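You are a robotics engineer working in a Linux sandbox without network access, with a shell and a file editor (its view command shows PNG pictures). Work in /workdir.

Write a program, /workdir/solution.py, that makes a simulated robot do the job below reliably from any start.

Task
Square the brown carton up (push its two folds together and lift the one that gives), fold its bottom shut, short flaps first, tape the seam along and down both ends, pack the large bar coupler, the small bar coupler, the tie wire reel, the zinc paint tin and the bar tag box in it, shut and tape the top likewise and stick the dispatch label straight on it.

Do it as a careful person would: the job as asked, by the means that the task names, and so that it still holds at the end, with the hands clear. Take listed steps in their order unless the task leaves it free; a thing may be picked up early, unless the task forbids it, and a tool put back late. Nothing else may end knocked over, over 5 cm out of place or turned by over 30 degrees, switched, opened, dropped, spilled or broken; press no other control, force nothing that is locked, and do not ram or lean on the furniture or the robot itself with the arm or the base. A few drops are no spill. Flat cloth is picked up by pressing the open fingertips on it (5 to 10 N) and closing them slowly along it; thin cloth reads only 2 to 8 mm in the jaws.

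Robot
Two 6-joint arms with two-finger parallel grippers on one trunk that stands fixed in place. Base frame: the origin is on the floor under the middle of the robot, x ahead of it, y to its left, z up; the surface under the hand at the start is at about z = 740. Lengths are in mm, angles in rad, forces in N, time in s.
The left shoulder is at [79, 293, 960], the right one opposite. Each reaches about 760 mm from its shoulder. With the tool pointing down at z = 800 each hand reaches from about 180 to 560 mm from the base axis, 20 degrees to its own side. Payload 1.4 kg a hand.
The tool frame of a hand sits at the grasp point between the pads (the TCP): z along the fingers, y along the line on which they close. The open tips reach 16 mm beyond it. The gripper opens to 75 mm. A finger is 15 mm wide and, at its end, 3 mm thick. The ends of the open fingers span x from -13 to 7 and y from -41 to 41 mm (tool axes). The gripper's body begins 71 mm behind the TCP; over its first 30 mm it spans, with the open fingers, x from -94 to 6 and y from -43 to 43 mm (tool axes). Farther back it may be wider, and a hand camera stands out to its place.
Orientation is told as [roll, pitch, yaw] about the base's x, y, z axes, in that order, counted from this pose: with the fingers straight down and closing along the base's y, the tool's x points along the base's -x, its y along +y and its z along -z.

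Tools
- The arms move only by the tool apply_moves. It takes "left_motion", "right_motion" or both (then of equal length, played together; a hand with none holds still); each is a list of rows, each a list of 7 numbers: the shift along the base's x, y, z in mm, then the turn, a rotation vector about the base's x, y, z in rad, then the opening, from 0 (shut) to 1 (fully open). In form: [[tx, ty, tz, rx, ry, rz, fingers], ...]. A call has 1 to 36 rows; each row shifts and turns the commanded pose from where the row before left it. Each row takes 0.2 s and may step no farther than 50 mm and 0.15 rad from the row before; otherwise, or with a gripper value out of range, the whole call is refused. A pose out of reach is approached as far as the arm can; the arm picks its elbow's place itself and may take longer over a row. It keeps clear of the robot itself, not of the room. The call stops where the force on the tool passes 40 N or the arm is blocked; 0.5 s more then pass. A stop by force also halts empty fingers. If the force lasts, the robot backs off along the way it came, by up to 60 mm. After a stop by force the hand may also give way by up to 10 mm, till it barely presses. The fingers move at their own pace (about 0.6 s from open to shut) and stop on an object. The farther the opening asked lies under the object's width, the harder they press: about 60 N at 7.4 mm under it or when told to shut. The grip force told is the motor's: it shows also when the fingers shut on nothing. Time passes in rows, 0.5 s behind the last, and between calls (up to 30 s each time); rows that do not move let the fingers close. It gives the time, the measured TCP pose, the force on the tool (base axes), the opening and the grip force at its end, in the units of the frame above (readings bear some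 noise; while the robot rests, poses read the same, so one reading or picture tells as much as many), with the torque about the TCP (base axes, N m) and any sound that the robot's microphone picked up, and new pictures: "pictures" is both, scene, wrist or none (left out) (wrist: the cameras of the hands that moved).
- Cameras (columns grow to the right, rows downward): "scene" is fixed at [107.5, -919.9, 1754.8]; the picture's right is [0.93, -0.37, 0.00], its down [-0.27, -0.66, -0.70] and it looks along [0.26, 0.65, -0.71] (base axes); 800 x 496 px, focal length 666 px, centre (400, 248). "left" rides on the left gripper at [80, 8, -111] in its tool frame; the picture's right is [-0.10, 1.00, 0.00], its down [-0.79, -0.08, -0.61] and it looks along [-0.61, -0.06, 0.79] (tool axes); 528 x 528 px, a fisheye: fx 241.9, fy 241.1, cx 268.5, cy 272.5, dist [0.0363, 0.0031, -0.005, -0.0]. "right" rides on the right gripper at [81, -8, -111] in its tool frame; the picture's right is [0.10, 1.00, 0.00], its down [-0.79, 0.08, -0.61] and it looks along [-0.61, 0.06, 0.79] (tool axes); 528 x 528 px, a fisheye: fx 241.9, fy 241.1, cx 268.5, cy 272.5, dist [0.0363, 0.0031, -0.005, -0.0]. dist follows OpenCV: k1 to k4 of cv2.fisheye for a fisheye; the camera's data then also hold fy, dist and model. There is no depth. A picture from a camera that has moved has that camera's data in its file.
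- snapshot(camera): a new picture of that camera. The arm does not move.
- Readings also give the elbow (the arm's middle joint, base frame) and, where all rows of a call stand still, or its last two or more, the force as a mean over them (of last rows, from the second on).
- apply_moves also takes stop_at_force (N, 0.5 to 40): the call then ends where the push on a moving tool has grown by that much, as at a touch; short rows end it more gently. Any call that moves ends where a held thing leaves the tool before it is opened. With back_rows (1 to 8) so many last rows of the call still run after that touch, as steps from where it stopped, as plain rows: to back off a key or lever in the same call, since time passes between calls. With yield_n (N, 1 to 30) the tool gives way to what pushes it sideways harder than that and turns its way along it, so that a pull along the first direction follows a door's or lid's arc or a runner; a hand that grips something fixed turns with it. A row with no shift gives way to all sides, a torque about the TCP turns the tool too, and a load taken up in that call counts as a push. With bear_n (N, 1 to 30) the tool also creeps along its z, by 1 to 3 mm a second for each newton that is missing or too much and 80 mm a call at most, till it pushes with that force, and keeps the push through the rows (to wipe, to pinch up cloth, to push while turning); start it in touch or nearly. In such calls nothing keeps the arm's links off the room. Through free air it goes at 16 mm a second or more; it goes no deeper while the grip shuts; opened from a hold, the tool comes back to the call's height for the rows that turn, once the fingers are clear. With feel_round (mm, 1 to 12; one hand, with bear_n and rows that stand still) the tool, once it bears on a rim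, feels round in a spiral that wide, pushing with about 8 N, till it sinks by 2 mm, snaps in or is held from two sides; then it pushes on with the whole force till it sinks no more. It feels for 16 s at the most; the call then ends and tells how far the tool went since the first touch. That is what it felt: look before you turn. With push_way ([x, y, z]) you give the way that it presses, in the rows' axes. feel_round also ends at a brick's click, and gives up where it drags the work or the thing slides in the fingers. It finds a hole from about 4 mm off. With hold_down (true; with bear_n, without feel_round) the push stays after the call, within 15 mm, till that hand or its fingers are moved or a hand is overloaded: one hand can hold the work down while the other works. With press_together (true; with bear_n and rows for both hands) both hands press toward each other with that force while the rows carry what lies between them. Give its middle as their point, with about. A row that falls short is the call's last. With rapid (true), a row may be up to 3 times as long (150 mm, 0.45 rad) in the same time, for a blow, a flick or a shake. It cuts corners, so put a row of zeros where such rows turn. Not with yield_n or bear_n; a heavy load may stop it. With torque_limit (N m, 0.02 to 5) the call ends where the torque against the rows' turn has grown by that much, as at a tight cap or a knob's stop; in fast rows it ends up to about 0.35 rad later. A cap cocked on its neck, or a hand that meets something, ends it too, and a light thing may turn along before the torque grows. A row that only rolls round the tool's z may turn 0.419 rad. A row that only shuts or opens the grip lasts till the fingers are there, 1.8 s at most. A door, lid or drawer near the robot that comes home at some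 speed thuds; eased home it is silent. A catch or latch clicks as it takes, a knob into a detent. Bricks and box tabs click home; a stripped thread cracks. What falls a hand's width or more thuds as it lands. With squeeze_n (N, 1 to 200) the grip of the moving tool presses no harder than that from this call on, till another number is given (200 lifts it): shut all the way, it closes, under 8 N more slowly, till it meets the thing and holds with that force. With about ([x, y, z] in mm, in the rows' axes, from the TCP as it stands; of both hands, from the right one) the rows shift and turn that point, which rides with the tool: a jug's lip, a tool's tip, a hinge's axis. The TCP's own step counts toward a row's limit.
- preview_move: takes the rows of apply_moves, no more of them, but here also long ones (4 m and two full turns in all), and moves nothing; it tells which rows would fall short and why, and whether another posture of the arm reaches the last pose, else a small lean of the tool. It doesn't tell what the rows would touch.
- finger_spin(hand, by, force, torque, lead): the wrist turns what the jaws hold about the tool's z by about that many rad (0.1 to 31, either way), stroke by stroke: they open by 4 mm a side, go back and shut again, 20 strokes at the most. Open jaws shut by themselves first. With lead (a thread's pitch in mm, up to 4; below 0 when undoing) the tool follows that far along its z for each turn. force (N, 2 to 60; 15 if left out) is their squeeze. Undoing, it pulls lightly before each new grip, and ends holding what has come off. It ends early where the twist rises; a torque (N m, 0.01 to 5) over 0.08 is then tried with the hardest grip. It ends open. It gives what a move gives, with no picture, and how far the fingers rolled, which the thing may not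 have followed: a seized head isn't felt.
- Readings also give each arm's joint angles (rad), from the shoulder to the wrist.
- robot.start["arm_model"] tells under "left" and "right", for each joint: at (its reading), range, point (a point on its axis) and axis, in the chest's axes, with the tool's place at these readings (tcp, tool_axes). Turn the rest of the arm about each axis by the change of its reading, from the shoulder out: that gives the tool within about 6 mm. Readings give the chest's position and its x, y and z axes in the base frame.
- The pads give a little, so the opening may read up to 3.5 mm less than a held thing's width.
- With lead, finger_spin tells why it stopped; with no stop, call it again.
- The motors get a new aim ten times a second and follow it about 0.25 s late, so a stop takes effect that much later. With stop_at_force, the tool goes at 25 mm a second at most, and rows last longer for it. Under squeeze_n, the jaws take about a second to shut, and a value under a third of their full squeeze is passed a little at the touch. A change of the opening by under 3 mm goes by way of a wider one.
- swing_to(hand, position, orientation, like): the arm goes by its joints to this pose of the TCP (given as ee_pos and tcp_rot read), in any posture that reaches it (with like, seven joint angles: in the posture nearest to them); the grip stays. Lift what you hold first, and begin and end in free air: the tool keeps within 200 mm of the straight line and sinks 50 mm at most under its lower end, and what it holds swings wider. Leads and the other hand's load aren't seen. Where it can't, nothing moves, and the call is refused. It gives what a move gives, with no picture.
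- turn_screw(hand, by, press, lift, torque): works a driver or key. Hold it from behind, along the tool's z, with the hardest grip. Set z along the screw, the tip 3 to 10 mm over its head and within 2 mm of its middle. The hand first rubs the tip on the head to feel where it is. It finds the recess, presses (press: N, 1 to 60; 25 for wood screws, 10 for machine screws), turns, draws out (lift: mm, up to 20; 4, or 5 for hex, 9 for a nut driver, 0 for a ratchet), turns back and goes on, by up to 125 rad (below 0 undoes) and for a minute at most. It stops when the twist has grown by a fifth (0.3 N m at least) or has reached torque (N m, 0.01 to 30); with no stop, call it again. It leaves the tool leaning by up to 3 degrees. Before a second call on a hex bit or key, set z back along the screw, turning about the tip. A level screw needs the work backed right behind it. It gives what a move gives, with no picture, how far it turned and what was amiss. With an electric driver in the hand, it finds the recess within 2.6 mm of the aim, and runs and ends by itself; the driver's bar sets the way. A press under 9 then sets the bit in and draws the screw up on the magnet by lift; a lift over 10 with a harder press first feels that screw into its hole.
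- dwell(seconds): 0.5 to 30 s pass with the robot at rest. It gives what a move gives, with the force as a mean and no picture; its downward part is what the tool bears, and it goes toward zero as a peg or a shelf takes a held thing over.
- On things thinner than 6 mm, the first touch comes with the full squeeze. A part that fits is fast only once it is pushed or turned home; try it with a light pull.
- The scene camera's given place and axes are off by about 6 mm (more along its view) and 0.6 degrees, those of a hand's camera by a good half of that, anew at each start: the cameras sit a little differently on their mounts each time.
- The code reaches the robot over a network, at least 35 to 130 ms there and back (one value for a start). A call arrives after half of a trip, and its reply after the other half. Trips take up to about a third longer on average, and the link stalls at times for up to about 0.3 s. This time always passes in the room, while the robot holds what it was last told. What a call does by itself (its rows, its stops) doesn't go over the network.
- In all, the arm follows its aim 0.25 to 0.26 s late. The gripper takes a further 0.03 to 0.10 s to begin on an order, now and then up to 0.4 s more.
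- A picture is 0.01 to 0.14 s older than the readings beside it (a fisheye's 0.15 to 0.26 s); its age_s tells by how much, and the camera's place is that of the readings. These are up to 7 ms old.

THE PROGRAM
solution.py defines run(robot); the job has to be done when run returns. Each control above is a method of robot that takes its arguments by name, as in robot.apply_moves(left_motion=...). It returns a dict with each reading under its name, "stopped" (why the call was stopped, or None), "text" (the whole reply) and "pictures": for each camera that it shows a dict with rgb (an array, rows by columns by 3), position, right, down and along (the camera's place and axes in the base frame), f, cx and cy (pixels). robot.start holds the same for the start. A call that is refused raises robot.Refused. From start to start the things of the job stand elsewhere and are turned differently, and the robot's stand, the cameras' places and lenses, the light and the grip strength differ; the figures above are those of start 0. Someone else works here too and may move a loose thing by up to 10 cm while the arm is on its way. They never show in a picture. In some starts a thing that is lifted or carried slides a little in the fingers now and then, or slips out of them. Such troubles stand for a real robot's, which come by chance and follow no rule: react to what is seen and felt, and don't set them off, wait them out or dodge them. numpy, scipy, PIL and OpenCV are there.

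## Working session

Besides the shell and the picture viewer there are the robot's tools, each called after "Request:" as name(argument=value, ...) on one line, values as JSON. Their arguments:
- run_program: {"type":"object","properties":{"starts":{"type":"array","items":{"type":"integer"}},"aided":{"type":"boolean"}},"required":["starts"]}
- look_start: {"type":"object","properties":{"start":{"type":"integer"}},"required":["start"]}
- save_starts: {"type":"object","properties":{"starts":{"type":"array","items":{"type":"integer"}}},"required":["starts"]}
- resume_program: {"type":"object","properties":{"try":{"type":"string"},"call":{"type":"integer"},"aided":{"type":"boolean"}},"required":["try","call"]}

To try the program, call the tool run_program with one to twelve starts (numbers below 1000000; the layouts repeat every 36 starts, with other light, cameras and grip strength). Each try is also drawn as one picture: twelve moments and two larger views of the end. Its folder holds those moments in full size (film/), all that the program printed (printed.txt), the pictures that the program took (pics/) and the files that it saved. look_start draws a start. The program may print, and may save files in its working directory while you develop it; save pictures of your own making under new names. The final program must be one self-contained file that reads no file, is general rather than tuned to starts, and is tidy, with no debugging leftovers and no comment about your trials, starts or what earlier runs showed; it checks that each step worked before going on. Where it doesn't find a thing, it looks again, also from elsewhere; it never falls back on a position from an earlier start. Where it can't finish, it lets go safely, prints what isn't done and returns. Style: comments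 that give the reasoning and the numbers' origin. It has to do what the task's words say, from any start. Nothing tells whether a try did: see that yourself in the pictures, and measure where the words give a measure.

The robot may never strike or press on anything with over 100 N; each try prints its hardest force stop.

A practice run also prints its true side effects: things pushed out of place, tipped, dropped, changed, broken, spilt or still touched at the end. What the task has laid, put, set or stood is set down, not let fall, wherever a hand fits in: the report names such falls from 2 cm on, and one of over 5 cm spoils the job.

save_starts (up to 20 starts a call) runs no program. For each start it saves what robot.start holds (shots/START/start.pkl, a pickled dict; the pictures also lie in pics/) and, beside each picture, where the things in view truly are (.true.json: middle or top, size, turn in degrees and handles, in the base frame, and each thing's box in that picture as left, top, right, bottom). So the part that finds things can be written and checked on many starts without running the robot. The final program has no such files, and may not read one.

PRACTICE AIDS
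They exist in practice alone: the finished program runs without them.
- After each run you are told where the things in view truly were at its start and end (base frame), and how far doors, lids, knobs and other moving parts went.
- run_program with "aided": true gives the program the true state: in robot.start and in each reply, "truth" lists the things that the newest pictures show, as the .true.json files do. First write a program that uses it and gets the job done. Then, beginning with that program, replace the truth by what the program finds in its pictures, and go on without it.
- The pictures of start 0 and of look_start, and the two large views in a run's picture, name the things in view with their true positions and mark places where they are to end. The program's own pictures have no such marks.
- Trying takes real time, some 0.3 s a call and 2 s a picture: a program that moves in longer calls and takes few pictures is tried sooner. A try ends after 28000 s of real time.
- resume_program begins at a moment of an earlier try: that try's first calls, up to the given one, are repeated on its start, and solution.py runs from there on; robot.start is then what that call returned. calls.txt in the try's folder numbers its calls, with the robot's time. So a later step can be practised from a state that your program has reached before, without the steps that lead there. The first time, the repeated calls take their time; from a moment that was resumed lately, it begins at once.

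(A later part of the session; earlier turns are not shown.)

```bash
cd /workdir; wc -l src/*.py; cat src/00_head.py src/10_geometry.py src/20_arm.py
```

```text
    29 src/00_head.py
    89 src/10_geometry.py
   232 src/20_arm.py
   161 src/30_things.py
   352 src/40_motion.py
   292 src/50_vision.py
   144 src/55_calibrate.py
   175 src/57_survey.py
   178 src/60_square.py
    97 src/62_turn.py
   105 src/64_flaps.py
   209 src/66_tape.py
   188 src/68_pack.py
    12 src/90_run.py
  2263 total
"""Erect, tape, pack, shut and label the brown carton with two light arms.

The arms are soft and read their own poses badly, so the program

* first calibrates both arms and all cameras on the outline of the flat carton,
* keeps a model of everything on the bench, which it fits to new pictures before it touches a
  thing and after each step, to see whether the step worked,
* asks for forces rather than positions wherever a hand presses on something.

Lengths are in mm, forces in N and torques in N m. Joint angles and rotation vectors are in rad,
all other angles in degrees. Sizes of the things and of the hand were measured in pictures.
"""
import itertools
import math
from dataclasses import dataclass, field, replace
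from functools import partial

import cv2
import numpy as np
from scipy.ndimage import gaussian_filter1d
from scipy.spatial.transform import Rotation

cv2.setNumThreads(1)

BENCH = 740.0  # height of the bench top, as the task gives it


class Setback(Exception):
    """A move or a step did not come out as it should."""
# ---------------------------------------------------------------------------------------------
# Geometry
# ---------------------------------------------------------------------------------------------

def vec(*values):
    return np.array(values, float)


ZERO, UP = vec(0, 0, 0), vec(0, 0, 1)
DOWNWARD = np.diag([-1.0, 1.0, -1.0])  # the tool's axes at roll = pitch = yaw = 0


def sin(degrees):
    return math.sin(math.radians(degrees))


def cos(degrees):
    return math.cos(math.radians(degrees))


def norm(v):
    return np.linalg.norm(v, axis=-1)


def unit(v):
    return v / (norm(v)[..., None] + 1e-12)


def bearing(v):
    return math.degrees(math.atan2(v[1], v[0]))


def wrap(degrees, period=360):
    return (degrees + period / 2) % period - period / 2


def about(axis, radians):
    """Rotation matrices about the x (0), y (1) or z (2) axis, for one angle or for many."""
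    i, j = (axis + 1) % 3, (axis + 2) % 3
    m = np.zeros(np.shape(radians) + (3, 3))
    m[..., axis, axis] = 1
    m[..., i, i] = m[..., j, j] = np.cos(radians)
    m[..., j, i] = np.sin(radians)
    m[..., i, j] = -m[..., j, i]
    return m


def rx(degrees):
    return about(0, math.radians(degrees))


def ry(degrees):
    return about(1, math.radians(degrees))


def rz(degrees):
    return about(2, math.radians(degrees))


def rotation(vector):
    return Rotation.from_rotvec(vector).as_matrix()


def turn_between(old, new):
    """The rotation vector, in base axes, that takes the axes `old` to `new`."""
    return Rotation.from_matrix(new @ np.swapaxes(old, -1, -2)).as_rotvec()


def pointing(heading, dip, roll=0.0):
    """Tool axes with the fingers `dip` below level; at roll 0 the camera hangs under the hand."""
    return rz(heading) @ ry(dip - 90) @ DOWNWARD @ rz(roll)


@dataclass(frozen=True)
class Frame:
    origin: np.ndarray
    axes: np.ndarray

    def __call__(self, x, y, z):
        return self.origin + self.axes @ vec(x, y, z)

    def world(self, points):
        return self.origin + points @ self.axes.T

    def local(self, points):
        return (points - self.origin) @ self.axes

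    def child(self, origin, axes=np.eye(3)):
        return Frame(self(*origin), self.axes @ axes)
# ---------------------------------------------------------------------------------------------
# The arms
# ---------------------------------------------------------------------------------------------

# Link lengths and joint ranges follow from robot.start["arm_model"].
UPPER_ARM, FOREARM, FOREARM_BEND, WRIST, HAND, CRANK = 264.0, 252.24, 0.2402, 74.0, 166.2, 44.1
JOINT_MIN = vec(-2.583, -1.535, FOREARM_BEND + 0.1, -1.535, 0.035, -2.059)
JOINT_MAX = vec(3.019, 2.059, 3.054, 1.535, 3.106, 2.059)
STIFFNESS = vec(80, 80, 80, 10, 10, 10)  # N m per rad between a joint's command and its reading
DRAG = 0.0045  # rad by which friction keeps a moving joint behind its command
LINK_WEIGHTS = (14.4, 9.6, 4.6, 9.8)  # upper arm, forearm, wrist and hand; only their ratio counts
FLEX_SHARE = vec(0, 0.3, 0.6, 1, 0, 0)  # the thinner a link, the more it bends unseen per N m
FULL_GAP = 75.0
TIP = vec(-1, 0, 16)  # the middle of the fingers' ends, in the tool frame

# What the readings do not show, and its likely size: six joint offsets, shift and tilt of the
# arm's foot, shift and tilt of the camera on the hand, and the links' flex (rad per N m).
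FAULT_SPREAD = np.r_[[0.05] * 6, [8] * 3, [0.004] * 3, [2.5] * 3, [0.005] * 3, 0.0015]
USUAL_FAULTS = np.r_[np.zeros(18), 0.003]

# One finger as rows of balls: (z, thickness, radius, x of each ball), in the tool frame.
FINGER_ROWS = ((13, 3, 3.5, (-1,)), (5, 4, 4.5, (-8, 1)), (-5, 6, 5.5, (-16, -6, 4)),
               (-18, 12, 8, (-27, -12, 3)), (-34, 21, 11.5, (-41, -20, 0)),
               (-55, 30, 15, (-77, -53, -29, -5)))
FINGERS = np.array([(x, side * (thick - r), z, r, side) for z, thick, r, xs in FINGER_ROWS
                    for x in xs for side in (-1, 1)])
PAD_BALLS = 12  # so many of the first balls make up the pads, which are meant to touch things
# The rest of the hand: slide plate, crank, motor, camera rod and camera.
HAND_BODY = np.array([(x, y, -78, 15) for x in (-80, -56, -32, -8) for y in (-29, 29)]
                     + [(-80, 0, -76, 15), (-8, 0, -76, 15), (-78, 0, -95, 14)]
                     + [(-CRANK, 0, z, 31) for z in (-105, -135, -166)]
                     + [(x, 0, -117, 9) for x in range(-4, 61, 13)] + [(85, 8, -117, 18)], float)
BOX_CORNERS = np.array(list(itertools.product((-1, 1), repeat=3)), float)


def headroom(axes, normal):
    """How far the shut hand, apart from its pads, keeps from a plane that its tips touch."""
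    balls = np.vstack([FINGERS[PAD_BALLS:, :4], HAND_BODY])
    return ((balls[:, :3] - TIP) @ (normal @ axes) - balls[:, 3]).min() + 3


@dataclass(frozen=True)
class Aim:
    """Where the point `at` of the tool is to be, and what the hand is to exert there."""
    point: np.ndarray
    axes: np.ndarray
    gap: float = 0.0
    force: np.ndarray = field(default_factory=ZERO.copy)
    at: np.ndarray = field(default_factory=TIP.copy)
    torque: np.ndarray = field(default_factory=ZERO.copy)

    @property
    def tool(self):
        return Frame(self.point - self.axes @ self.at, self.axes)

    def but(self, **changes):
        return replace(self, **changes)

    def shifted(self, step):
        return self.but(point=self.point + step)

    def eased(self):
        return self.but(force=ZERO, torque=ZERO)

    def back(self, distance):
        """The same pose drawn back along the fingers, without force."""
        return self.eased().shifted(-distance * self.axes[:, 2])

    def toward(self, goal, shares):
        """Aims on the straight way to `goal`."""
        start, turn = self.tool(*goal.at), turn_between(self.axes, goal.axes)
        return [goal.but(point=start + s * (goal.point - start),
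                         axes=rotation(s * turn) @ self.axes,
                         force=self.force + s * (goal.force - self.force),
                         torque=self.torque + s * (goal.torque - self.torque)) for s in shares]


@dataclass(frozen=True)
class Load:
    """A thing in a hand: its frame and the balls that cover it, both in the tool frame."""
    name: str
    frame: Frame
    balls: np.ndarray
    weight: float
    centre: np.ndarray


class Posture:
    """The links of an arm at joint angles `q` (one row of six for each posture)."""

    def __init__(self, side, q):
        column, pitch = about(2, -side * q[:, 0]), q[:, 1] + q[:, 2]
        self.foot = np.broadcast_to(vec(60, 300 * side, 960), (len(q), 3))
        self.shoulder = self.foot + 20 * column[..., 0]
        self.elbow = self.shoulder + UPPER_ARM * (column @ about(1, q[:, 1]))[..., 2]
        self.wrist = self.elbow + FOREARM * (column @ about(1, pitch - FOREARM_BEND))[..., 2]
        self.forearm_root = self.elbow - 60 * (column @ about(1, pitch))[..., 0]
        self.lead_loop = self.elbow + column @ about(1, pitch) @ vec(-96, 0, 44)
        self.wrist_axes = column @ about(1, pitch + q[:, 3])
        self.knuckle = self.wrist + WRIST * self.wrist_axes[..., 2]
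        self.axes = (self.wrist_axes @ about(0, -side * (q[:, 4] - math.pi / 2))
                     @ about(2, -side * q[:, 5]))
        self.tcp = self.knuckle + self.axes @ vec(CRANK, 0, HAND)
        self.pivots = np.stack([self.foot, self.shoulder, self.elbow, self.wrist,
                                self.knuckle, self.knuckle], 1)
        self.hinges = np.stack([-side * column[..., 2]] + [column[..., 1]] * 3
                               + [-side * self.wrist_axes[..., 0], -side * self.axes[..., 2]], 1)

    def torques(self, points, forces, torques=ZERO):
        """The joint torques with which the arm exerts these forces at these points."""
        moments = np.cross(points[:, None] - self.pivots, forces[..., None, :]) / 1000
        return ((moments + torques[..., None, :]) * self.hinges).sum(-1)

    def own_weight(self):
        """The joint torques that hold the arm itself up."""
        middles = ((self.shoulder + self.elbow) / 2, (self.elbow + self.wrist) / 2,
                   0.2 * self.wrist + 0.8 * self.knuckle, self.knuckle + 56 * self.axes[..., 2])
        return sum(self.torques(middle, weight * UP) * (np.arange(6) <= last)
                   for middle, weight, last in zip(middles, LINK_WEIGHTS, (1, 2, 3, 5)))


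class Arm:
    """One arm. All poses and joint angles are true ones unless they are called `read`."""

    def __init__(self, name):
        self.name = name
        self.side = 1 if name == "left" else -1
        self.faults = USUAL_FAULTS.copy()
        self.aim = None  # what it was last asked for
        self.sent = None  # the command that the robot holds for it, in read coordinates
        self.adrift = False  # a stop has reset that command, so it is known only roughly
        self.effort = np.zeros(6)  # joint torques asked for beyond the arm's own weight
        self.lead = np.zeros(6)  # what is added to the command against the expected friction
        self.trim = np.zeros(6)  # and what is added because the readings showed it missing
        self.read = np.zeros(6)
        self.gap = FULL_GAP
        self.load = None

    def inverse(self, tcp, axes):
        """Joint angles for many poses, and how far (rad) each keeps from the joints' ends."""
        knuckle = tcp - axes @ vec(CRANK, 0, HAND) - vec(60, 300 * self.side, 960)
        azimuth = np.arctan2(knuckle[:, 1], knuckle[:, 0])
        local = about(2, -azimuth) @ axes
        pitch = (np.arctan2(local[:, 0, 2], local[:, 2, 2]) + 0.8) % (2 * math.pi) - 0.8
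        lean = -np.arcsin(np.clip(local[:, 1, 2], -1, 1))
        local = about(0, -lean) @ about(1, -pitch) @ local
        roll = np.arctan2(local[:, 1, 0], local[:, 0, 0])
        out = norm(knuckle[:, :2]) - 20 - WRIST * np.sin(pitch)
        up = knuckle[:, 2] - WRIST * np.cos(pitch)
        stretch = (out ** 2 + up ** 2 - UPPER_ARM ** 2 - FOREARM ** 2) / (2 * UPPER_ARM * FOREARM)
        bend = np.arccos(np.clip(stretch, -1, 1))
        lift = np.arctan2(out, up) - np.arctan2(FOREARM * np.sin(bend),
                                                UPPER_ARM + FOREARM * np.cos(bend))
        elbow = bend + FOREARM_BEND
        q = np.stack([-self.side * azimuth, lift, elbow, pitch - lift - elbow,
                      math.pi / 2 - self.side * lean, -self.side * roll], 1)
        return q, np.minimum(q - JOINT_MIN, JOINT_MAX - q).min(1) - np.maximum(stretch - 1, 0)

    def footing(self, faults=None):
        """The frame in which the ideal arm stands: shifted and tilted about its foot."""
        faults = self.faults if faults is None else faults
        foot, tilt = vec(60, 300 * self.side, 960), rotation(faults[9:12])
        return Frame(foot + faults[6:9] - tilt @ foot, tilt)

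    def solve(self, aims):
        footing = self.footing()
        axes = np.array([aim.axes for aim in aims])
        tcp = np.array([aim.point - aim.axes @ aim.at for aim in aims])
        return self.inverse(footing.local(tcp), footing.axes.T @ axes)

    def efforts(self, q, aims):
        """The joint torques that carry the load and exert what the aims ask for."""
        posture = Posture(self.side, q)
        effort = posture.torques(*(np.array([getattr(aim, part) for aim in aims])
                                   for part in ("point", "force", "torque")))
        if self.load:
            effort += posture.torques(posture.tcp + posture.axes @ self.load.centre,
                                      self.load.weight * UP)
        return effort

    def strain(self, q, effort):
        return -FLEX_SHARE * (Posture(self.side, q).own_weight() + effort)

    def commands(self, q, effort):
        """Read joint angles to command so that the soft arm gets to `q` and exerts `effort`."""
        return q - self.faults[:6] - self.faults[18] * self.strain(q, effort) + effort / STIFFNESS

    def true_joints(self, read=None, effort=None, faults=None):
        read = self.read[None] if read is None else read
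        effort = self.effort[None] if effort is None else effort
        faults = self.faults if faults is None else faults
        return read + faults[:6] + faults[18] * self.strain(read, effort)

    def tools(self, q, faults=None):
        posture, footing = Posture(self.side, q), self.footing(faults)
        return [footing.child(tcp, axes) for tcp, axes in zip(posture.tcp, posture.axes)]

    @property
    def tool(self):
        """Where the tool is now."""
        return self.tools(self.true_joints())[0]

    @property
    def lag(self):
        """How far the point that was last aimed with is from its aim."""
        return self.tool(*self.aim.at) - self.aim.point

    def told_balls(self, aims):
        """The arm as the robot checks it against itself: at its commands, and without a load."""
        q = self.solve(aims)[0]
        ideal = Arm(self.name)
        balls = np.concatenate(ideal.balls(self.commands(q, self.efforts(q, aims)), self.gap), 1)
        return balls[:, balls[0, :, 3] > 12]

    def balls(self, q, gaps):
        """Balls (x, y, z, radius) that cover the hand with its load, and the arm's links."""
        posture, footing = Posture(self.side, q), self.footing()
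        parts = [FINGERS[:, :4], HAND_BODY * vec(1, self.side, 1, 1)]
        hand = np.tile(np.vstack(parts + ([self.load.balls] if self.load else [])), (len(q), 1, 1))
        hand[:, :len(FINGERS), 1] += np.reshape(gaps, (-1, 1)) / 2 * FINGERS[:, 4]
        hand[..., :3] = posture.tcp[:, None] + hand[..., :3] @ np.swapaxes(posture.axes, 1, 2)
        outward = -posture.wrist_axes[..., 0]
        links = [(posture.shoulder + s * (posture.elbow - posture.shoulder), 46)
                 for s in (0, 0.2, 0.4, 0.6, 0.8, 1)]
        links += [(posture.forearm_root + s * (posture.wrist - posture.forearm_root), 38)
                  for s in (0, 0.2, 0.4, 0.6, 0.8, 1)]
        links += [((posture.wrist + posture.knuckle) / 2 + 30 * outward, 38),
                  (posture.knuckle + 48 * outward, 36), (posture.lead_loop, 46)]
        links = np.stack([np.c_[centre, np.full(len(q), r)] for centre, r in links], 1)
        for group in (hand, links):
            group[..., :3] = footing.world(group[..., :3])
        return hand, links
```

```bash
cd /workdir; cat src/30_things.py src/40_motion.py
```

```text
# ---------------------------------------------------------------------------------------------
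# The things on the bench
# ---------------------------------------------------------------------------------------------

@dataclass(frozen=True)
class Prism:
    """A convex outline (anticlockwise, in the frame's x and y) drawn out to +-`half` along z."""
    name: str
    frame: Frame
    outline: np.ndarray
    half: float

    @property
    def extent(self):
        return np.r_[np.abs(self.outline).max(0), self.half]

    def distance(self, points):
        """From the points to the box, or for a round outline the cylinder, that holds it."""
        local = self.frame.local(points)
        if len(self.outline) > 8:
            beyond = np.stack([norm(local[..., :2]), np.abs(local[..., 2])], -1) - self.extent[1:]
        else:
            beyond = np.abs(local) - self.extent
        return norm(np.maximum(beyond, 0)) + np.minimum(beyond.max(-1), 0)

    def hull(self):
        """Points all over its sides."""
        ring = np.vstack(np.linspace(self.outline, np.roll(self.outline, 1, 0),
                                     24 // len(self.outline), endpoint=False))
        return self.frame.world(np.vstack([np.c_[ring, np.full(len(ring), z)]
                                           for z in np.linspace(-self.half, self.half, 4)]))

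    def balls(self):
        """Balls (x, y, z, radius) that nearly fill it."""
        radius = max(self.extent.min(), 8)
        reach = np.maximum(self.extent - radius, 0)
        spots = np.array(list(itertools.product(*(
            np.linspace(-r, r, 1 + math.ceil(1.5 * r / radius)) for r in reach))))
        if len(self.outline) > 8:
            spots[:, :2] *= np.minimum(reach[0] / (norm(spots[:, :2]) + 1e-9), 1)[:, None]
        return np.c_[self.frame.world(spots), np.full(len(spots), radius + 2)]


def block(name, frame, size):
    corners = np.array([(1, 1), (-1, 1), (-1, -1), (1, -1)]) * vec(*size[:2]) / 2
    return Prism(name, frame, corners, size[2] / 2)


def rod(name, frame, diameter, length, sides=20):
    angles = np.arange(sides) * 2 * math.pi / sides
    return Prism(name, frame, diameter / 2 * np.c_[np.cos(angles), np.sin(angles)], length / 2)


LARGE, SMALL, REEL, TIN, TAGS = ("large bar coupler", "small bar coupler", "tie wire reel",
                                 "zinc paint tin", "bar tag box")
GUN, LABEL, FEEDER = "tape gun", "dispatch label", "label feeder"
# Length, width and height. A thing's own x runs along its length.
SIZES = {LARGE: (60, 37, 32), SMALL: (50, 30, 26), REEL: (56, 56, 30), TIN: (52, 52, 40),
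         TAGS: (75, 45, 30), FEEDER: (118, 120, 75), LABEL: (114, 76, 0.4)}
GOODS, ROUND = (LARGE, SMALL, REEL, TIN, TAGS), (REEL, TIN)
# The gun lies on its side. Its frame is in the middle of the handle, with x toward the nose.
GUN_HEIGHT = 58.0
ROLLER, ROLLER_RADIUS = vec(227.5, -32, 0), 12.0
TAPE_ROLL = vec(125, 26.5, 0)
LABEL_LEAD = 26.0  # the label's middle lies so far before the feeder's; 24 mm of it stand free
# The robot's own beam and mast.
TRUNK = (block("trunk", Frame(vec(35, 0, 823), np.eye(3)), (250, 900, 60)),
         rod("trunk", Frame(vec(-59, 0, 1300), np.eye(3)), 70, 900))


@dataclass(frozen=True)
class Thing:
    name: str
    x: float
    y: float
    yaw: float
    foot: float = BENCH

    @property
    def frame(self):
        height = GUN_HEIGHT if self.name == GUN else SIZES[self.name][2]
        return Frame(vec(self.x, self.y, self.foot + height / 2), rz(self.yaw))

    def prisms(self, frame=None):
        name, frame = self.name, frame or self.frame
        if name == GUN:
            return [block(name, frame, (127, 20, 28)),
                    rod(name, frame.child(TAPE_ROLL), 106, 49),
                    rod(name, frame.child(ROLLER), 2 * ROLLER_RADIUS, 52)]
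        length, width, height = SIZES[name]
        if name in (LARGE, SMALL):  # hexagonal bars lying on a flat
            return [rod(name, frame.child(ZERO, rz(90) @ rx(90)), width, length, 6)]
        if name in (REEL, TIN):
            return [rod(name, frame, width, height)]
        return [block(name, frame, SIZES[name])]


LENGTH, WIDTH, CARD, FLAP = 240.0, 170.0, 3.5, 86.0  # inside sizes, card thickness, flap depth
LONG_RIM, SHORT_RIM = 50.5, 47.0  # from the walls' middle to the long and short flaps' creases
FLOOR = BENCH + 2 * CARD
SIDES = ("left", "right", "near", "far")
OPEN, SHUT = (0.0,) * 4, (90.0,) * 4


@dataclass(frozen=True)
class Carton:
    """The carton. Its frame is in the middle of the four walls: x to the far long wall, y to the
    left end and z out of the upper mouth. When it is `lying`, that mouth faces the robot and the
    far wall is on top. `corner` is 2 degrees when it is flat and 90 when it is square."""
    x: float
    y: float
    yaw: float
    lying: bool = True
    corner: float = 2.0
    upper: tuple = OPEN  # how far the flaps are folded in, in the order of SIDES
    lower: tuple = OPEN
    name = "carton"

    @property
    def frame(self):
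        if self.lying:
            height = CARD + WIDTH / 2 * sin(self.corner)
        else:
            height = LONG_RIM + max(CARD / 2, FLAP * cos(min(self.lower[2:])))
        return Frame(vec(self.x, self.y, BENCH + height), rz(self.yaw) @ ry(-90 * self.lying))

    @property
    def ground(self):
        """The level frame on the bench under the carton's middle."""
        return Frame(vec(self.x, self.y, BENCH), rz(self.yaw))

    def changed(self, by):
        """The carton with x, y, yaw, corner and the four upper flaps changed by so much."""
        return replace(self, x=self.x + by[0], y=self.y + by[1], yaw=self.yaw + by[2],
                       corner=max(self.corner + by[3], 1), upper=tuple(self.upper + by[4:]))

    def folded(self, **angles):
        return replace(self, upper=tuple(map(angles.get, SIDES, self.upper)))

    def wall(self, side):
        """The frame in the middle of a wall: x out of the carton, y along the wall, z as ours."""
        across = vec(sin(self.corner), -cos(self.corner), 0)
        middle, heading = {"left": (vec(0, LENGTH / 2, 0), self.corner),
                           "right": (vec(0, -LENGTH / 2, 0), self.corner + 180),
                           "near": (-WIDTH / 2 * across, 180), "far": (WIDTH / 2 * across, 0)}[side]
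        return self.frame.child(middle, rz(heading)).child((CARD / 2, 0, 0))

    def flap(self, side, angle, end=1):
        """The frame in the middle of a flap's crease: x out of its outer face, z to its edge."""
        rim = SHORT_RIM if side in SIDES[:2] else LONG_RIM
        return self.wall(side).child((0, 0, end * rim), rx(90 - 90 * end) @ ry(-angle))

    def prisms(self):
        parts = []
        for i, side in enumerate(SIDES):
            span, rim = (WIDTH, SHORT_RIM) if i < 2 else (LENGTH, LONG_RIM)
            parts.append(block(f"carton {side} wall", self.wall(side), (CARD, span, 2 * rim)))
            for end, word, angles in ((1, "upper", self.upper), (-1, "lower", self.lower)):
                middle = self.flap(side, angles[i], end).child((0, 0, FLAP / 2))
                parts.append(block(f"carton {word} {side} flap", middle, (CARD, span - 6, FLAP)))
        return parts
# ---------------------------------------------------------------------------------------------
# Moving
# ---------------------------------------------------------------------------------------------

ROW_TIME, ROWS_PER_CALL = 0.2, 36
ROW_SHIFT, ROW_TURN = 45.0, 0.135  # nine tenths of what apply_moves allows in one row
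FAR = 80.0  # clearances beyond this are all alike
ROBOT_BERTH = 15.0  # the robot refuses poses that come near itself, so keep further from it
PARKED = {name: Aim(vec(390, 290 * side, 1240), pointing(-15 * side, 25))  # out of all ways
          for name, side in (("left", 1), ("right", -1))}


class Halted(Setback):
    """The robot ended a call early."""


def between(first, second):
    """The least distance between two sets of balls, for each posture."""
    a, b = first[..., :3] - vec(400, 0, 900), second[..., :3] - vec(400, 0, 900)
    squares = ((a ** 2).sum(-1)[..., None] + (b ** 2).sum(-1)[..., None, :]
               - 2 * a @ np.swapaxes(b, -1, -2))
    return (np.sqrt(np.maximum(squares, 0)) - first[..., 3:] - second[..., None, :, 3]).min((1, 2))


class Rig:
    """The robot and what is known of the things around it."""

    def __init__(self, robot):
        self.robot = robot
        self.arms = self.left, self.right = Arm("left"), Arm("right")
        self.things = {}  # by name; a thing that is in a hand is that arm's load instead
        self.fixtures = []  # other shapes to keep clear of
        self.bench = None  # a prism whose outline is the bench top's
        self.random = np.random.default_rng(0)
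        self.heard = []
        self.gun_home = None  # where the gun belongs, while it is in use
        self.scene_faults = np.zeros(6)  # shift and tilt of the scene camera, in its own axes
        self.casts = {}  # each camera's colour cast
        self.take(robot.start)
        for arm in self.arms:
            self.reset(arm, arm.gap)

    @property
    def carton(self):
        return self.things[Carton.name]

    def note(self, thing):
        self.things[thing.name] = thing
        return thing

    def other(self, arm):
        return self.right if arm is self.left else self.left

    def take(self, reply):
        """Take over the readings of a reply."""
        for arm in self.arms:
            axes = Rotation.from_euler("xyz", reply[arm.name + "_tcp_rot"]).as_matrix() @ DOWNWARD
            arm.read = arm.inverse(vec(*reply[arm.name + "_ee_pos"])[None], axes[None])[0][0]
            arm.gap = float(reply[arm.name + "_finger_gap"])
        if reply.get("heard"):
            self.heard.append(str(reply["heard"]))

    def reset(self, arm, gap):
        """The robot's command for this arm is where the arm stands."""
        arm.sent = arm.read
        arm.effort = arm.lead = arm.trim = np.zeros(6)
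        arm.aim = Aim(arm.tool(*TIP), arm.tool.axes, min(gap, FULL_GAP))

    # -- clearance ------------------------------------------------------------------------------

    def obstacles(self, ignore=()):
        shapes = [prism for thing in self.things.values() for prism in thing.prisms()]
        return [shape for shape in shapes + self.fixtures if not shape.name.startswith(ignore)]

    def gauge(self, arm, ignore=(), touch=(), beside=True):
        """A function of joint angles and gaps that tells how much room the arm has there.

        Shapes whose names begin as in `ignore` do not count, those in `touch` (and the "bench")
        do not count for the pads. `beside` lists the other arm's aims; True takes it where it is
        and False leaves it out."""
        shapes = [(shape, 0) for shape in self.obstacles(ignore)]
        shapes += [(shape, ROBOT_BERTH) for shape in TRUNK]
        bounds = [shape.frame.world(BOX_CORNERS * shape.extent) for shape, _ in shapes]
        other = self.other(arm)
        if beside:
            aims = [other.aim] if beside is True else beside
            others = np.vstack(np.concatenate(other.balls(other.solve(aims)[0], other.gap), 1))
            others = others[others[:, 3] > 7]

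        def room(q, gaps):
            hand, links = arm.balls(q, np.maximum(gaps, arm.gap) if arm.load else gaps)
            balls = np.concatenate([hand, links[:, 3:]], 1)
            pads = np.arange(balls.shape[1]) < PAD_BALLS
            pads[len(FINGERS) + len(HAND_BODY):hand.shape[1]] = True  # the load touches, too
            free = balls[..., 2] - balls[..., 3] - BENCH
            if "bench" in touch:
                free[:, pads] = FAR
            low, high = balls[..., :3] - balls[..., 3:] - FAR, balls[..., :3] + balls[..., 3:] + FAR
            for (shape, berth), corners in zip(shapes, bounds):
                near = ((high > corners.min(0)) & (low < corners.max(0))).all(-1)
                if shape.name.startswith(touch):
                    near[:, pads] = False
                if near.any():
                    some = balls[near]
                    free[near] = np.minimum(free[near],
                                            shape.distance(some[:, :3]) - some[:, 3] - berth)
            stout = balls[0, :, 3] > 7
            own = between(hand[:, stout[:hand.shape[1]]], links[:, :10]) - ROBOT_BERTH
            free = np.where(own > 0, free.min(1), np.minimum(free.min(1), own))
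            if beside:
                free = np.minimum(free, between(balls[:, stout], others) - ROBOT_BERTH)
            return free
        return room

    def rate(self, arm, ways, enough=20.0, beside=True, **rules):
        """For each way (a list of aims) the least room on it, up to `enough`. Nearness to the
        joints' ends counts alike: 0.1 rad is worth 10 mm."""
        aims = [aim for way in ways for aim in way]
        q, spare = arm.solve(aims)
        command = arm.commands(q, arm.efforts(q, aims))
        # Near full stretch a radian of the elbow is worth few millimetres.
        spare = np.minimum(spare + 0.05, np.minimum((command - JOINT_MIN) * vec(1, 1, 0.4, 1, 1, 1),
                                                    JOINT_MAX - command).min(1))
        starts = np.cumsum([0] + [len(way) for way in ways[:-1]])
        scores = np.minimum(100 * spare - 1000 * np.maximum(0.03 - spare, 0), enough)
        reachable = np.minimum.reduceat(scores, starts) > 0
        check = np.flatnonzero(np.repeat(reachable, [len(way) for way in ways]))
        gaps, room = np.array([aim.gap for aim in aims]), self.gauge(arm, beside=beside, **rules)
        other = self.other(arm)
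        others = [other.told_balls([other.aim] if beside is True else beside)] if beside else []
        for chunk in filter(len, np.array_split(check, len(check) // 300 + 1)):
            told = arm.told_balls([aims[i] for i in chunk])
            own = ([between(told, np.vstack(balls)) for balls in others]
                   + [(shape.distance(told[..., :3]) - told[..., 3]).min(1) for shape in TRUNK])
            scores[chunk] = np.min([scores[chunk], room(q[chunk], gaps[chunk]),
                                    np.min(own, 0) - ROBOT_BERTH], 0)
        return np.minimum.reduceat(scores, starts) - 100 * ~reachable

    def best(self, arm, make, choices, cost=None, least=0.0, **rules):
        """The choice for which make(*choice) is the roomiest way, less its cost (in mm)."""
        choices = list(choices)
        scores = self.rate(arm, [make(*choice) for choice in choices], **rules)
        costs = np.array([cost(*choice) if cost else 0 for choice in choices])
        if scores.max() < least:
            raise Setback(f"the {arm.name} hand has no room ({scores.max():.0f} mm at best)")
        return choices[int(np.argmax(np.where(scores >= least, scores - costs, -np.inf)))]

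    # -- playing rows ---------------------------------------------------------------------------

    def play(self, tracks, **options):
        """Send tracks {arm: (joint angles, efforts, gaps)} of equal length as rows."""
        commands = {}
        for arm, (q, effort, _) in tracks.items():
            command = arm.commands(q, effort) + arm.trim
            for row, step in zip(command, np.diff(q, axis=0, prepend=arm.solve([arm.aim])[0])):
                arm.lead = np.clip(arm.lead + 1.5 * step, -DRAG, DRAG)
                row += arm.lead
            commands[arm] = np.vstack([arm.sent, command])
        # Cut up any step that would be too long for one row.
        parts = 1
        for arm, command in commands.items():
            posture = Posture(arm.side, command)
            parts = np.maximum(parts, np.ceil(np.maximum(
                norm(np.diff(posture.tcp, axis=0)) / (ROW_SHIFT + 2),
                norm(turn_between(posture.axes[:-1], posture.axes[1:])) / (ROW_TURN + 0.005))))
        times = np.r_[0, np.concatenate([i + np.arange(1, n + 1) / n for i, n in enumerate(parts)])]
        steps = np.ceil(times[1:]).astype(int) - 1
        rows = {}
        for arm, command in commands.items():
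            fine = np.stack([np.interp(times, np.arange(len(command)), c) for c in command.T], 1)
            posture = Posture(arm.side, fine)
            rows[arm] = np.c_[np.diff(posture.tcp, axis=0),
                              turn_between(posture.axes[:-1], posture.axes[1:]),
                              np.clip(tracks[arm][2][steps] / FULL_GAP, 0, 1)]
        for chunk in np.array_split(np.arange(len(steps)), math.ceil(len(steps) / ROWS_PER_CALL)):
            self.send({arm: rows[arm][chunk] for arm in rows}, **options)
        for arm, command in commands.items():
            arm.sent, arm.effort = command[-1], tracks[arm][1][-1]

    def send(self, rows, **options):
        motions = {arm.name + "_motion": np.round(part, 6).tolist() for arm, part in rows.items()}
        try:
            reply = self.robot.apply_moves(**motions, **options)
            trouble = reply["stopped"] or next(
                (f"{key}: {reply[key]}" for key in reply if "out of reach" in key), None)
            self.take(reply)
        except self.robot.Refused as refusal:
            trouble = f"refused: {refusal}"
        if trouble:  # this sets the commands of both hands back to where they are
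            for arm in self.arms:
                holding = arm.load or (arm.aim.gap == 0 and arm.gap < 8)
                self.reset(arm, 0.0 if holding else arm.gap)
                arm.adrift = True
            raise Halted(trouble)

    def move(self, ways, speed=80.0, **options):
        """Lead the hands along straight lines through their aims, {arm: aims}, in step."""
        last = {arm: arm.aim for arm in ways}
        samples = {arm: [] for arm in ways}
        for i in range(max(map(len, ways.values()))):
            goals = {arm: way[min(i, len(way) - 1)] for arm, way in ways.items()}
            # A turn counts as the way of a point 120 mm out, a change of force as the 5 mm
            # per N by which the arm gives.
            length = max(max(norm(goal.point - last[arm].tool(*goal.at)),
                             120 * norm(turn_between(last[arm].axes, goal.axes)),
                             5 * norm(goal.force - last[arm].force)) for arm, goal in goals.items())
            count = max(1, math.ceil(length / (speed * ROW_TIME)))
            for arm, goal in goals.items():
                samples[arm] += last[arm].toward(goal, np.arange(1, count + 1) / count)
            last = goals
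        tracks = {}
        for arm, aims in samples.items():
            q, spare = arm.solve(aims)
            if spare.min() < -0.1:
                raise Setback(f"the {arm.name} hand cannot reach")
            tracks[arm] = q, arm.efforts(q, aims), np.array([aim.gap for aim in aims])
        self.play(tracks, **options)
        for arm in ways:
            arm.aim = last[arm]

    def grip(self, arm, gap, **options):
        """Work the fingers alone; such a row lasts until they are there."""
        self.send({arm: np.array([[0] * 6 + [gap / FULL_GAP]] * 2)}, **options)
        arm.aim = arm.aim.but(gap=gap)

    def grasp(self, arm, name, width, held, weight, centre=ZERO):
        """Shut the fingers on a thing, which then lies at the frame `held` in the hand."""
        self.grip(arm, 0)
        print(f"  grasp {name} {arm.gap:.1f} of {width}")  # DEV
        if not -6 < arm.gap - width < 5:  # the pads give by up to 3.5 mm
            raise Setback(f"the fingers have missed the {name}")
        balls = np.vstack([prism.balls() for prism in self.things.pop(name).prisms(held)])
        arm.load = Load(name, held, balls, weight, held.world(centre))

    def release(self, arm, thing, gap):
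        """Open the fingers on a load that has been set down as `thing`."""
        self.grip(arm, gap)
        arm.load, arm.aim = None, arm.aim.eased()
        self.note(thing)

    def settle(self, *arms, within=1.5):
        """In free air, add to the commands what friction has kept the joints from doing."""
        for _ in range(2):
            late = [arm for arm in arms if norm(arm.lag) > within]
            if not late:
                return
            for arm in late:
                missing = arm.solve([arm.aim])[0][0] - arm.true_joints()[0]
                arm.trim = np.clip(arm.trim + 0.8 * missing, -0.04, 0.04)
            self.move({arm: [arm.aim] for arm in late})

    # -- free travel ----------------------------------------------------------------------------

    def route(self, arm, goal, berth, **rules):
        """Corner postures of a free way to `goal`: two random trees, then cut short."""
        ends = arm.solve([arm.aim, goal])[0]
        gap, room = max(arm.aim.gap, goal.gap), self.gauge(arm, **rules)
        tight = np.minimum(room(ends, gap), berth) - 1.5

        def free(a, b):
            """Near a tight end the way need only be as roomy as that end."""
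            q = np.linspace(a, b, int(np.abs(b - a) @ vec(25, 25, 20, 12, 9, 5)) + 2)
            need = (tight + 30 * norm(q[:, None] - ends)).min(1)
            return (room(q, gap) >= np.minimum(need, berth)).all()

        if free(*ends):
            return ends
        slack = vec(0.5, 0.7, 0.7, 0.8, 0.6, 0.6)
        low = np.maximum(ends.min(0) - slack, JOINT_MIN + arm.faults[:6] + 0.1)
        high = np.minimum(ends.max(0) + slack, JOINT_MAX + arm.faults[:6] - 0.1)
        trees = [[[ends[0]]], [[ends[1]]]]  # each tree is a list of ways from its root
        for turn in range(900):
            tree, facing = trees[turn % 2], trees[1 - turn % 2]
            target = self.random.uniform(low, high)
            way = min(tree, key=lambda w: norm(w[-1] - target))
            new = way[-1] + unit(target - way[-1]) * min(norm(target - way[-1]),
                                                         self.random.uniform(0.1, 0.7))
            if not free(way[-1], new):
                continue
            tree.append(way + [new])
            rest = min(facing, key=lambda w: norm(w[-1] - new))
            if free(new, rest[-1]):
                corners = (way + [new] + rest[::-1])[::1 - 2 * (turn % 2)]
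                break
        else:
            raise Setback(f"the {arm.name} arm finds no free way")
        for _ in range(25):
            i, j = sorted(self.random.choice(len(corners) - 1, 2, replace=False))
            a, b = (corners[k] + self.random.random() * (corners[k + 1] - corners[k])
                    for k in (i, j))
            if free(a, b):
                corners = corners[:i + 1] + [a, b] + corners[j + 1:]
        return np.array(corners)

    def travel(self, goals, berth=25.0, pace=1.0, ignore=()):
        """Bring the hands to their goals, {arm: aim}, through free air: together if they then
        keep apart, else one after the other."""
        if len(goals) == 2:
            try:
                routes = {arm: self.route(arm, goal, berth, ignore=ignore, beside=False)
                          for arm, goal in goals.items()}
                tracks = self.paced(routes, pace)
                apart = between(*(np.concatenate(arm.balls(tracks[arm], FULL_GAP), 1)
                                  for arm in self.arms))
                if apart.min() >= min(berth + ROBOT_BERTH, apart[0] - 2, apart[-1] - 2):
                    return self.follow(tracks, goals)
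            except Setback:
                pass
            first = max(goals, key=lambda arm: self.rate(arm, [[goals[arm]]], enough=FAR)[0])
            for arm in (first, self.other(first)):
                self.travel({arm: goals[arm]}, berth, pace, ignore)
            return None
        routes = {arm: self.route(arm, goal, berth, ignore=ignore) for arm, goal in goals.items()}
        return self.follow(self.paced(routes, pace), goals)

    @staticmethod
    def paced(routes, pace):
        """The routes cut into equally many rows, with a gentle start and end."""
        fine, clocks = {}, {}
        for arm, corners in routes.items():
            fine[arm] = np.vstack([np.linspace(a, b, 12) for a, b in zip(corners, corners[1:])])
            posture = Posture(arm.side, fine[arm])
            clocks[arm] = np.r_[0, np.cumsum(1e-6 + np.maximum.reduce([
                norm(np.diff(posture.tcp, axis=0)) / ROW_SHIFT,
                norm(turn_between(posture.axes[:-1], posture.axes[1:])) / ROW_TURN,
                np.abs(np.diff(fine[arm], axis=0)).max(1) / 0.2]))]
        count = math.ceil(max(clock[-1] for clock in clocks.values()) / pace)
        shares = np.r_[np.arange(count) + 0.6, count] / count
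        return {arm: np.stack([np.interp(shares * clock[-1], clock, q) for q in fine[arm].T], 1)
                for arm, clock in clocks.items()}

    def follow(self, tracks, goals):
        for arm in tracks:
            arm.trim = np.zeros(6)
        self.play({arm: (q, arm.efforts(q, [goals[arm].eased()] * len(q)),
                         np.full(len(q), goals[arm].gap)) for arm, q in tracks.items()})
        for arm, goal in goals.items():
            arm.aim = goal.eased()
            if arm.adrift:
                self.anchor(arm)

    def anchor(self, arm):
        """Rows are relative, so after a stop tell the robot the command outright."""
        posture = Posture(arm.side, arm.sent[None])
        angles = Rotation.from_matrix(posture.axes[0] @ DOWNWARD).as_euler("xyz")
        try:
            self.take(self.robot.swing_to(hand=arm.name, position=posture.tcp[0].tolist(),
                                          orientation=angles.tolist(),
                                          like=np.insert(arm.sent, 2, 0).tolist()))
            arm.adrift = False
        except self.robot.Refused:
            pass
```

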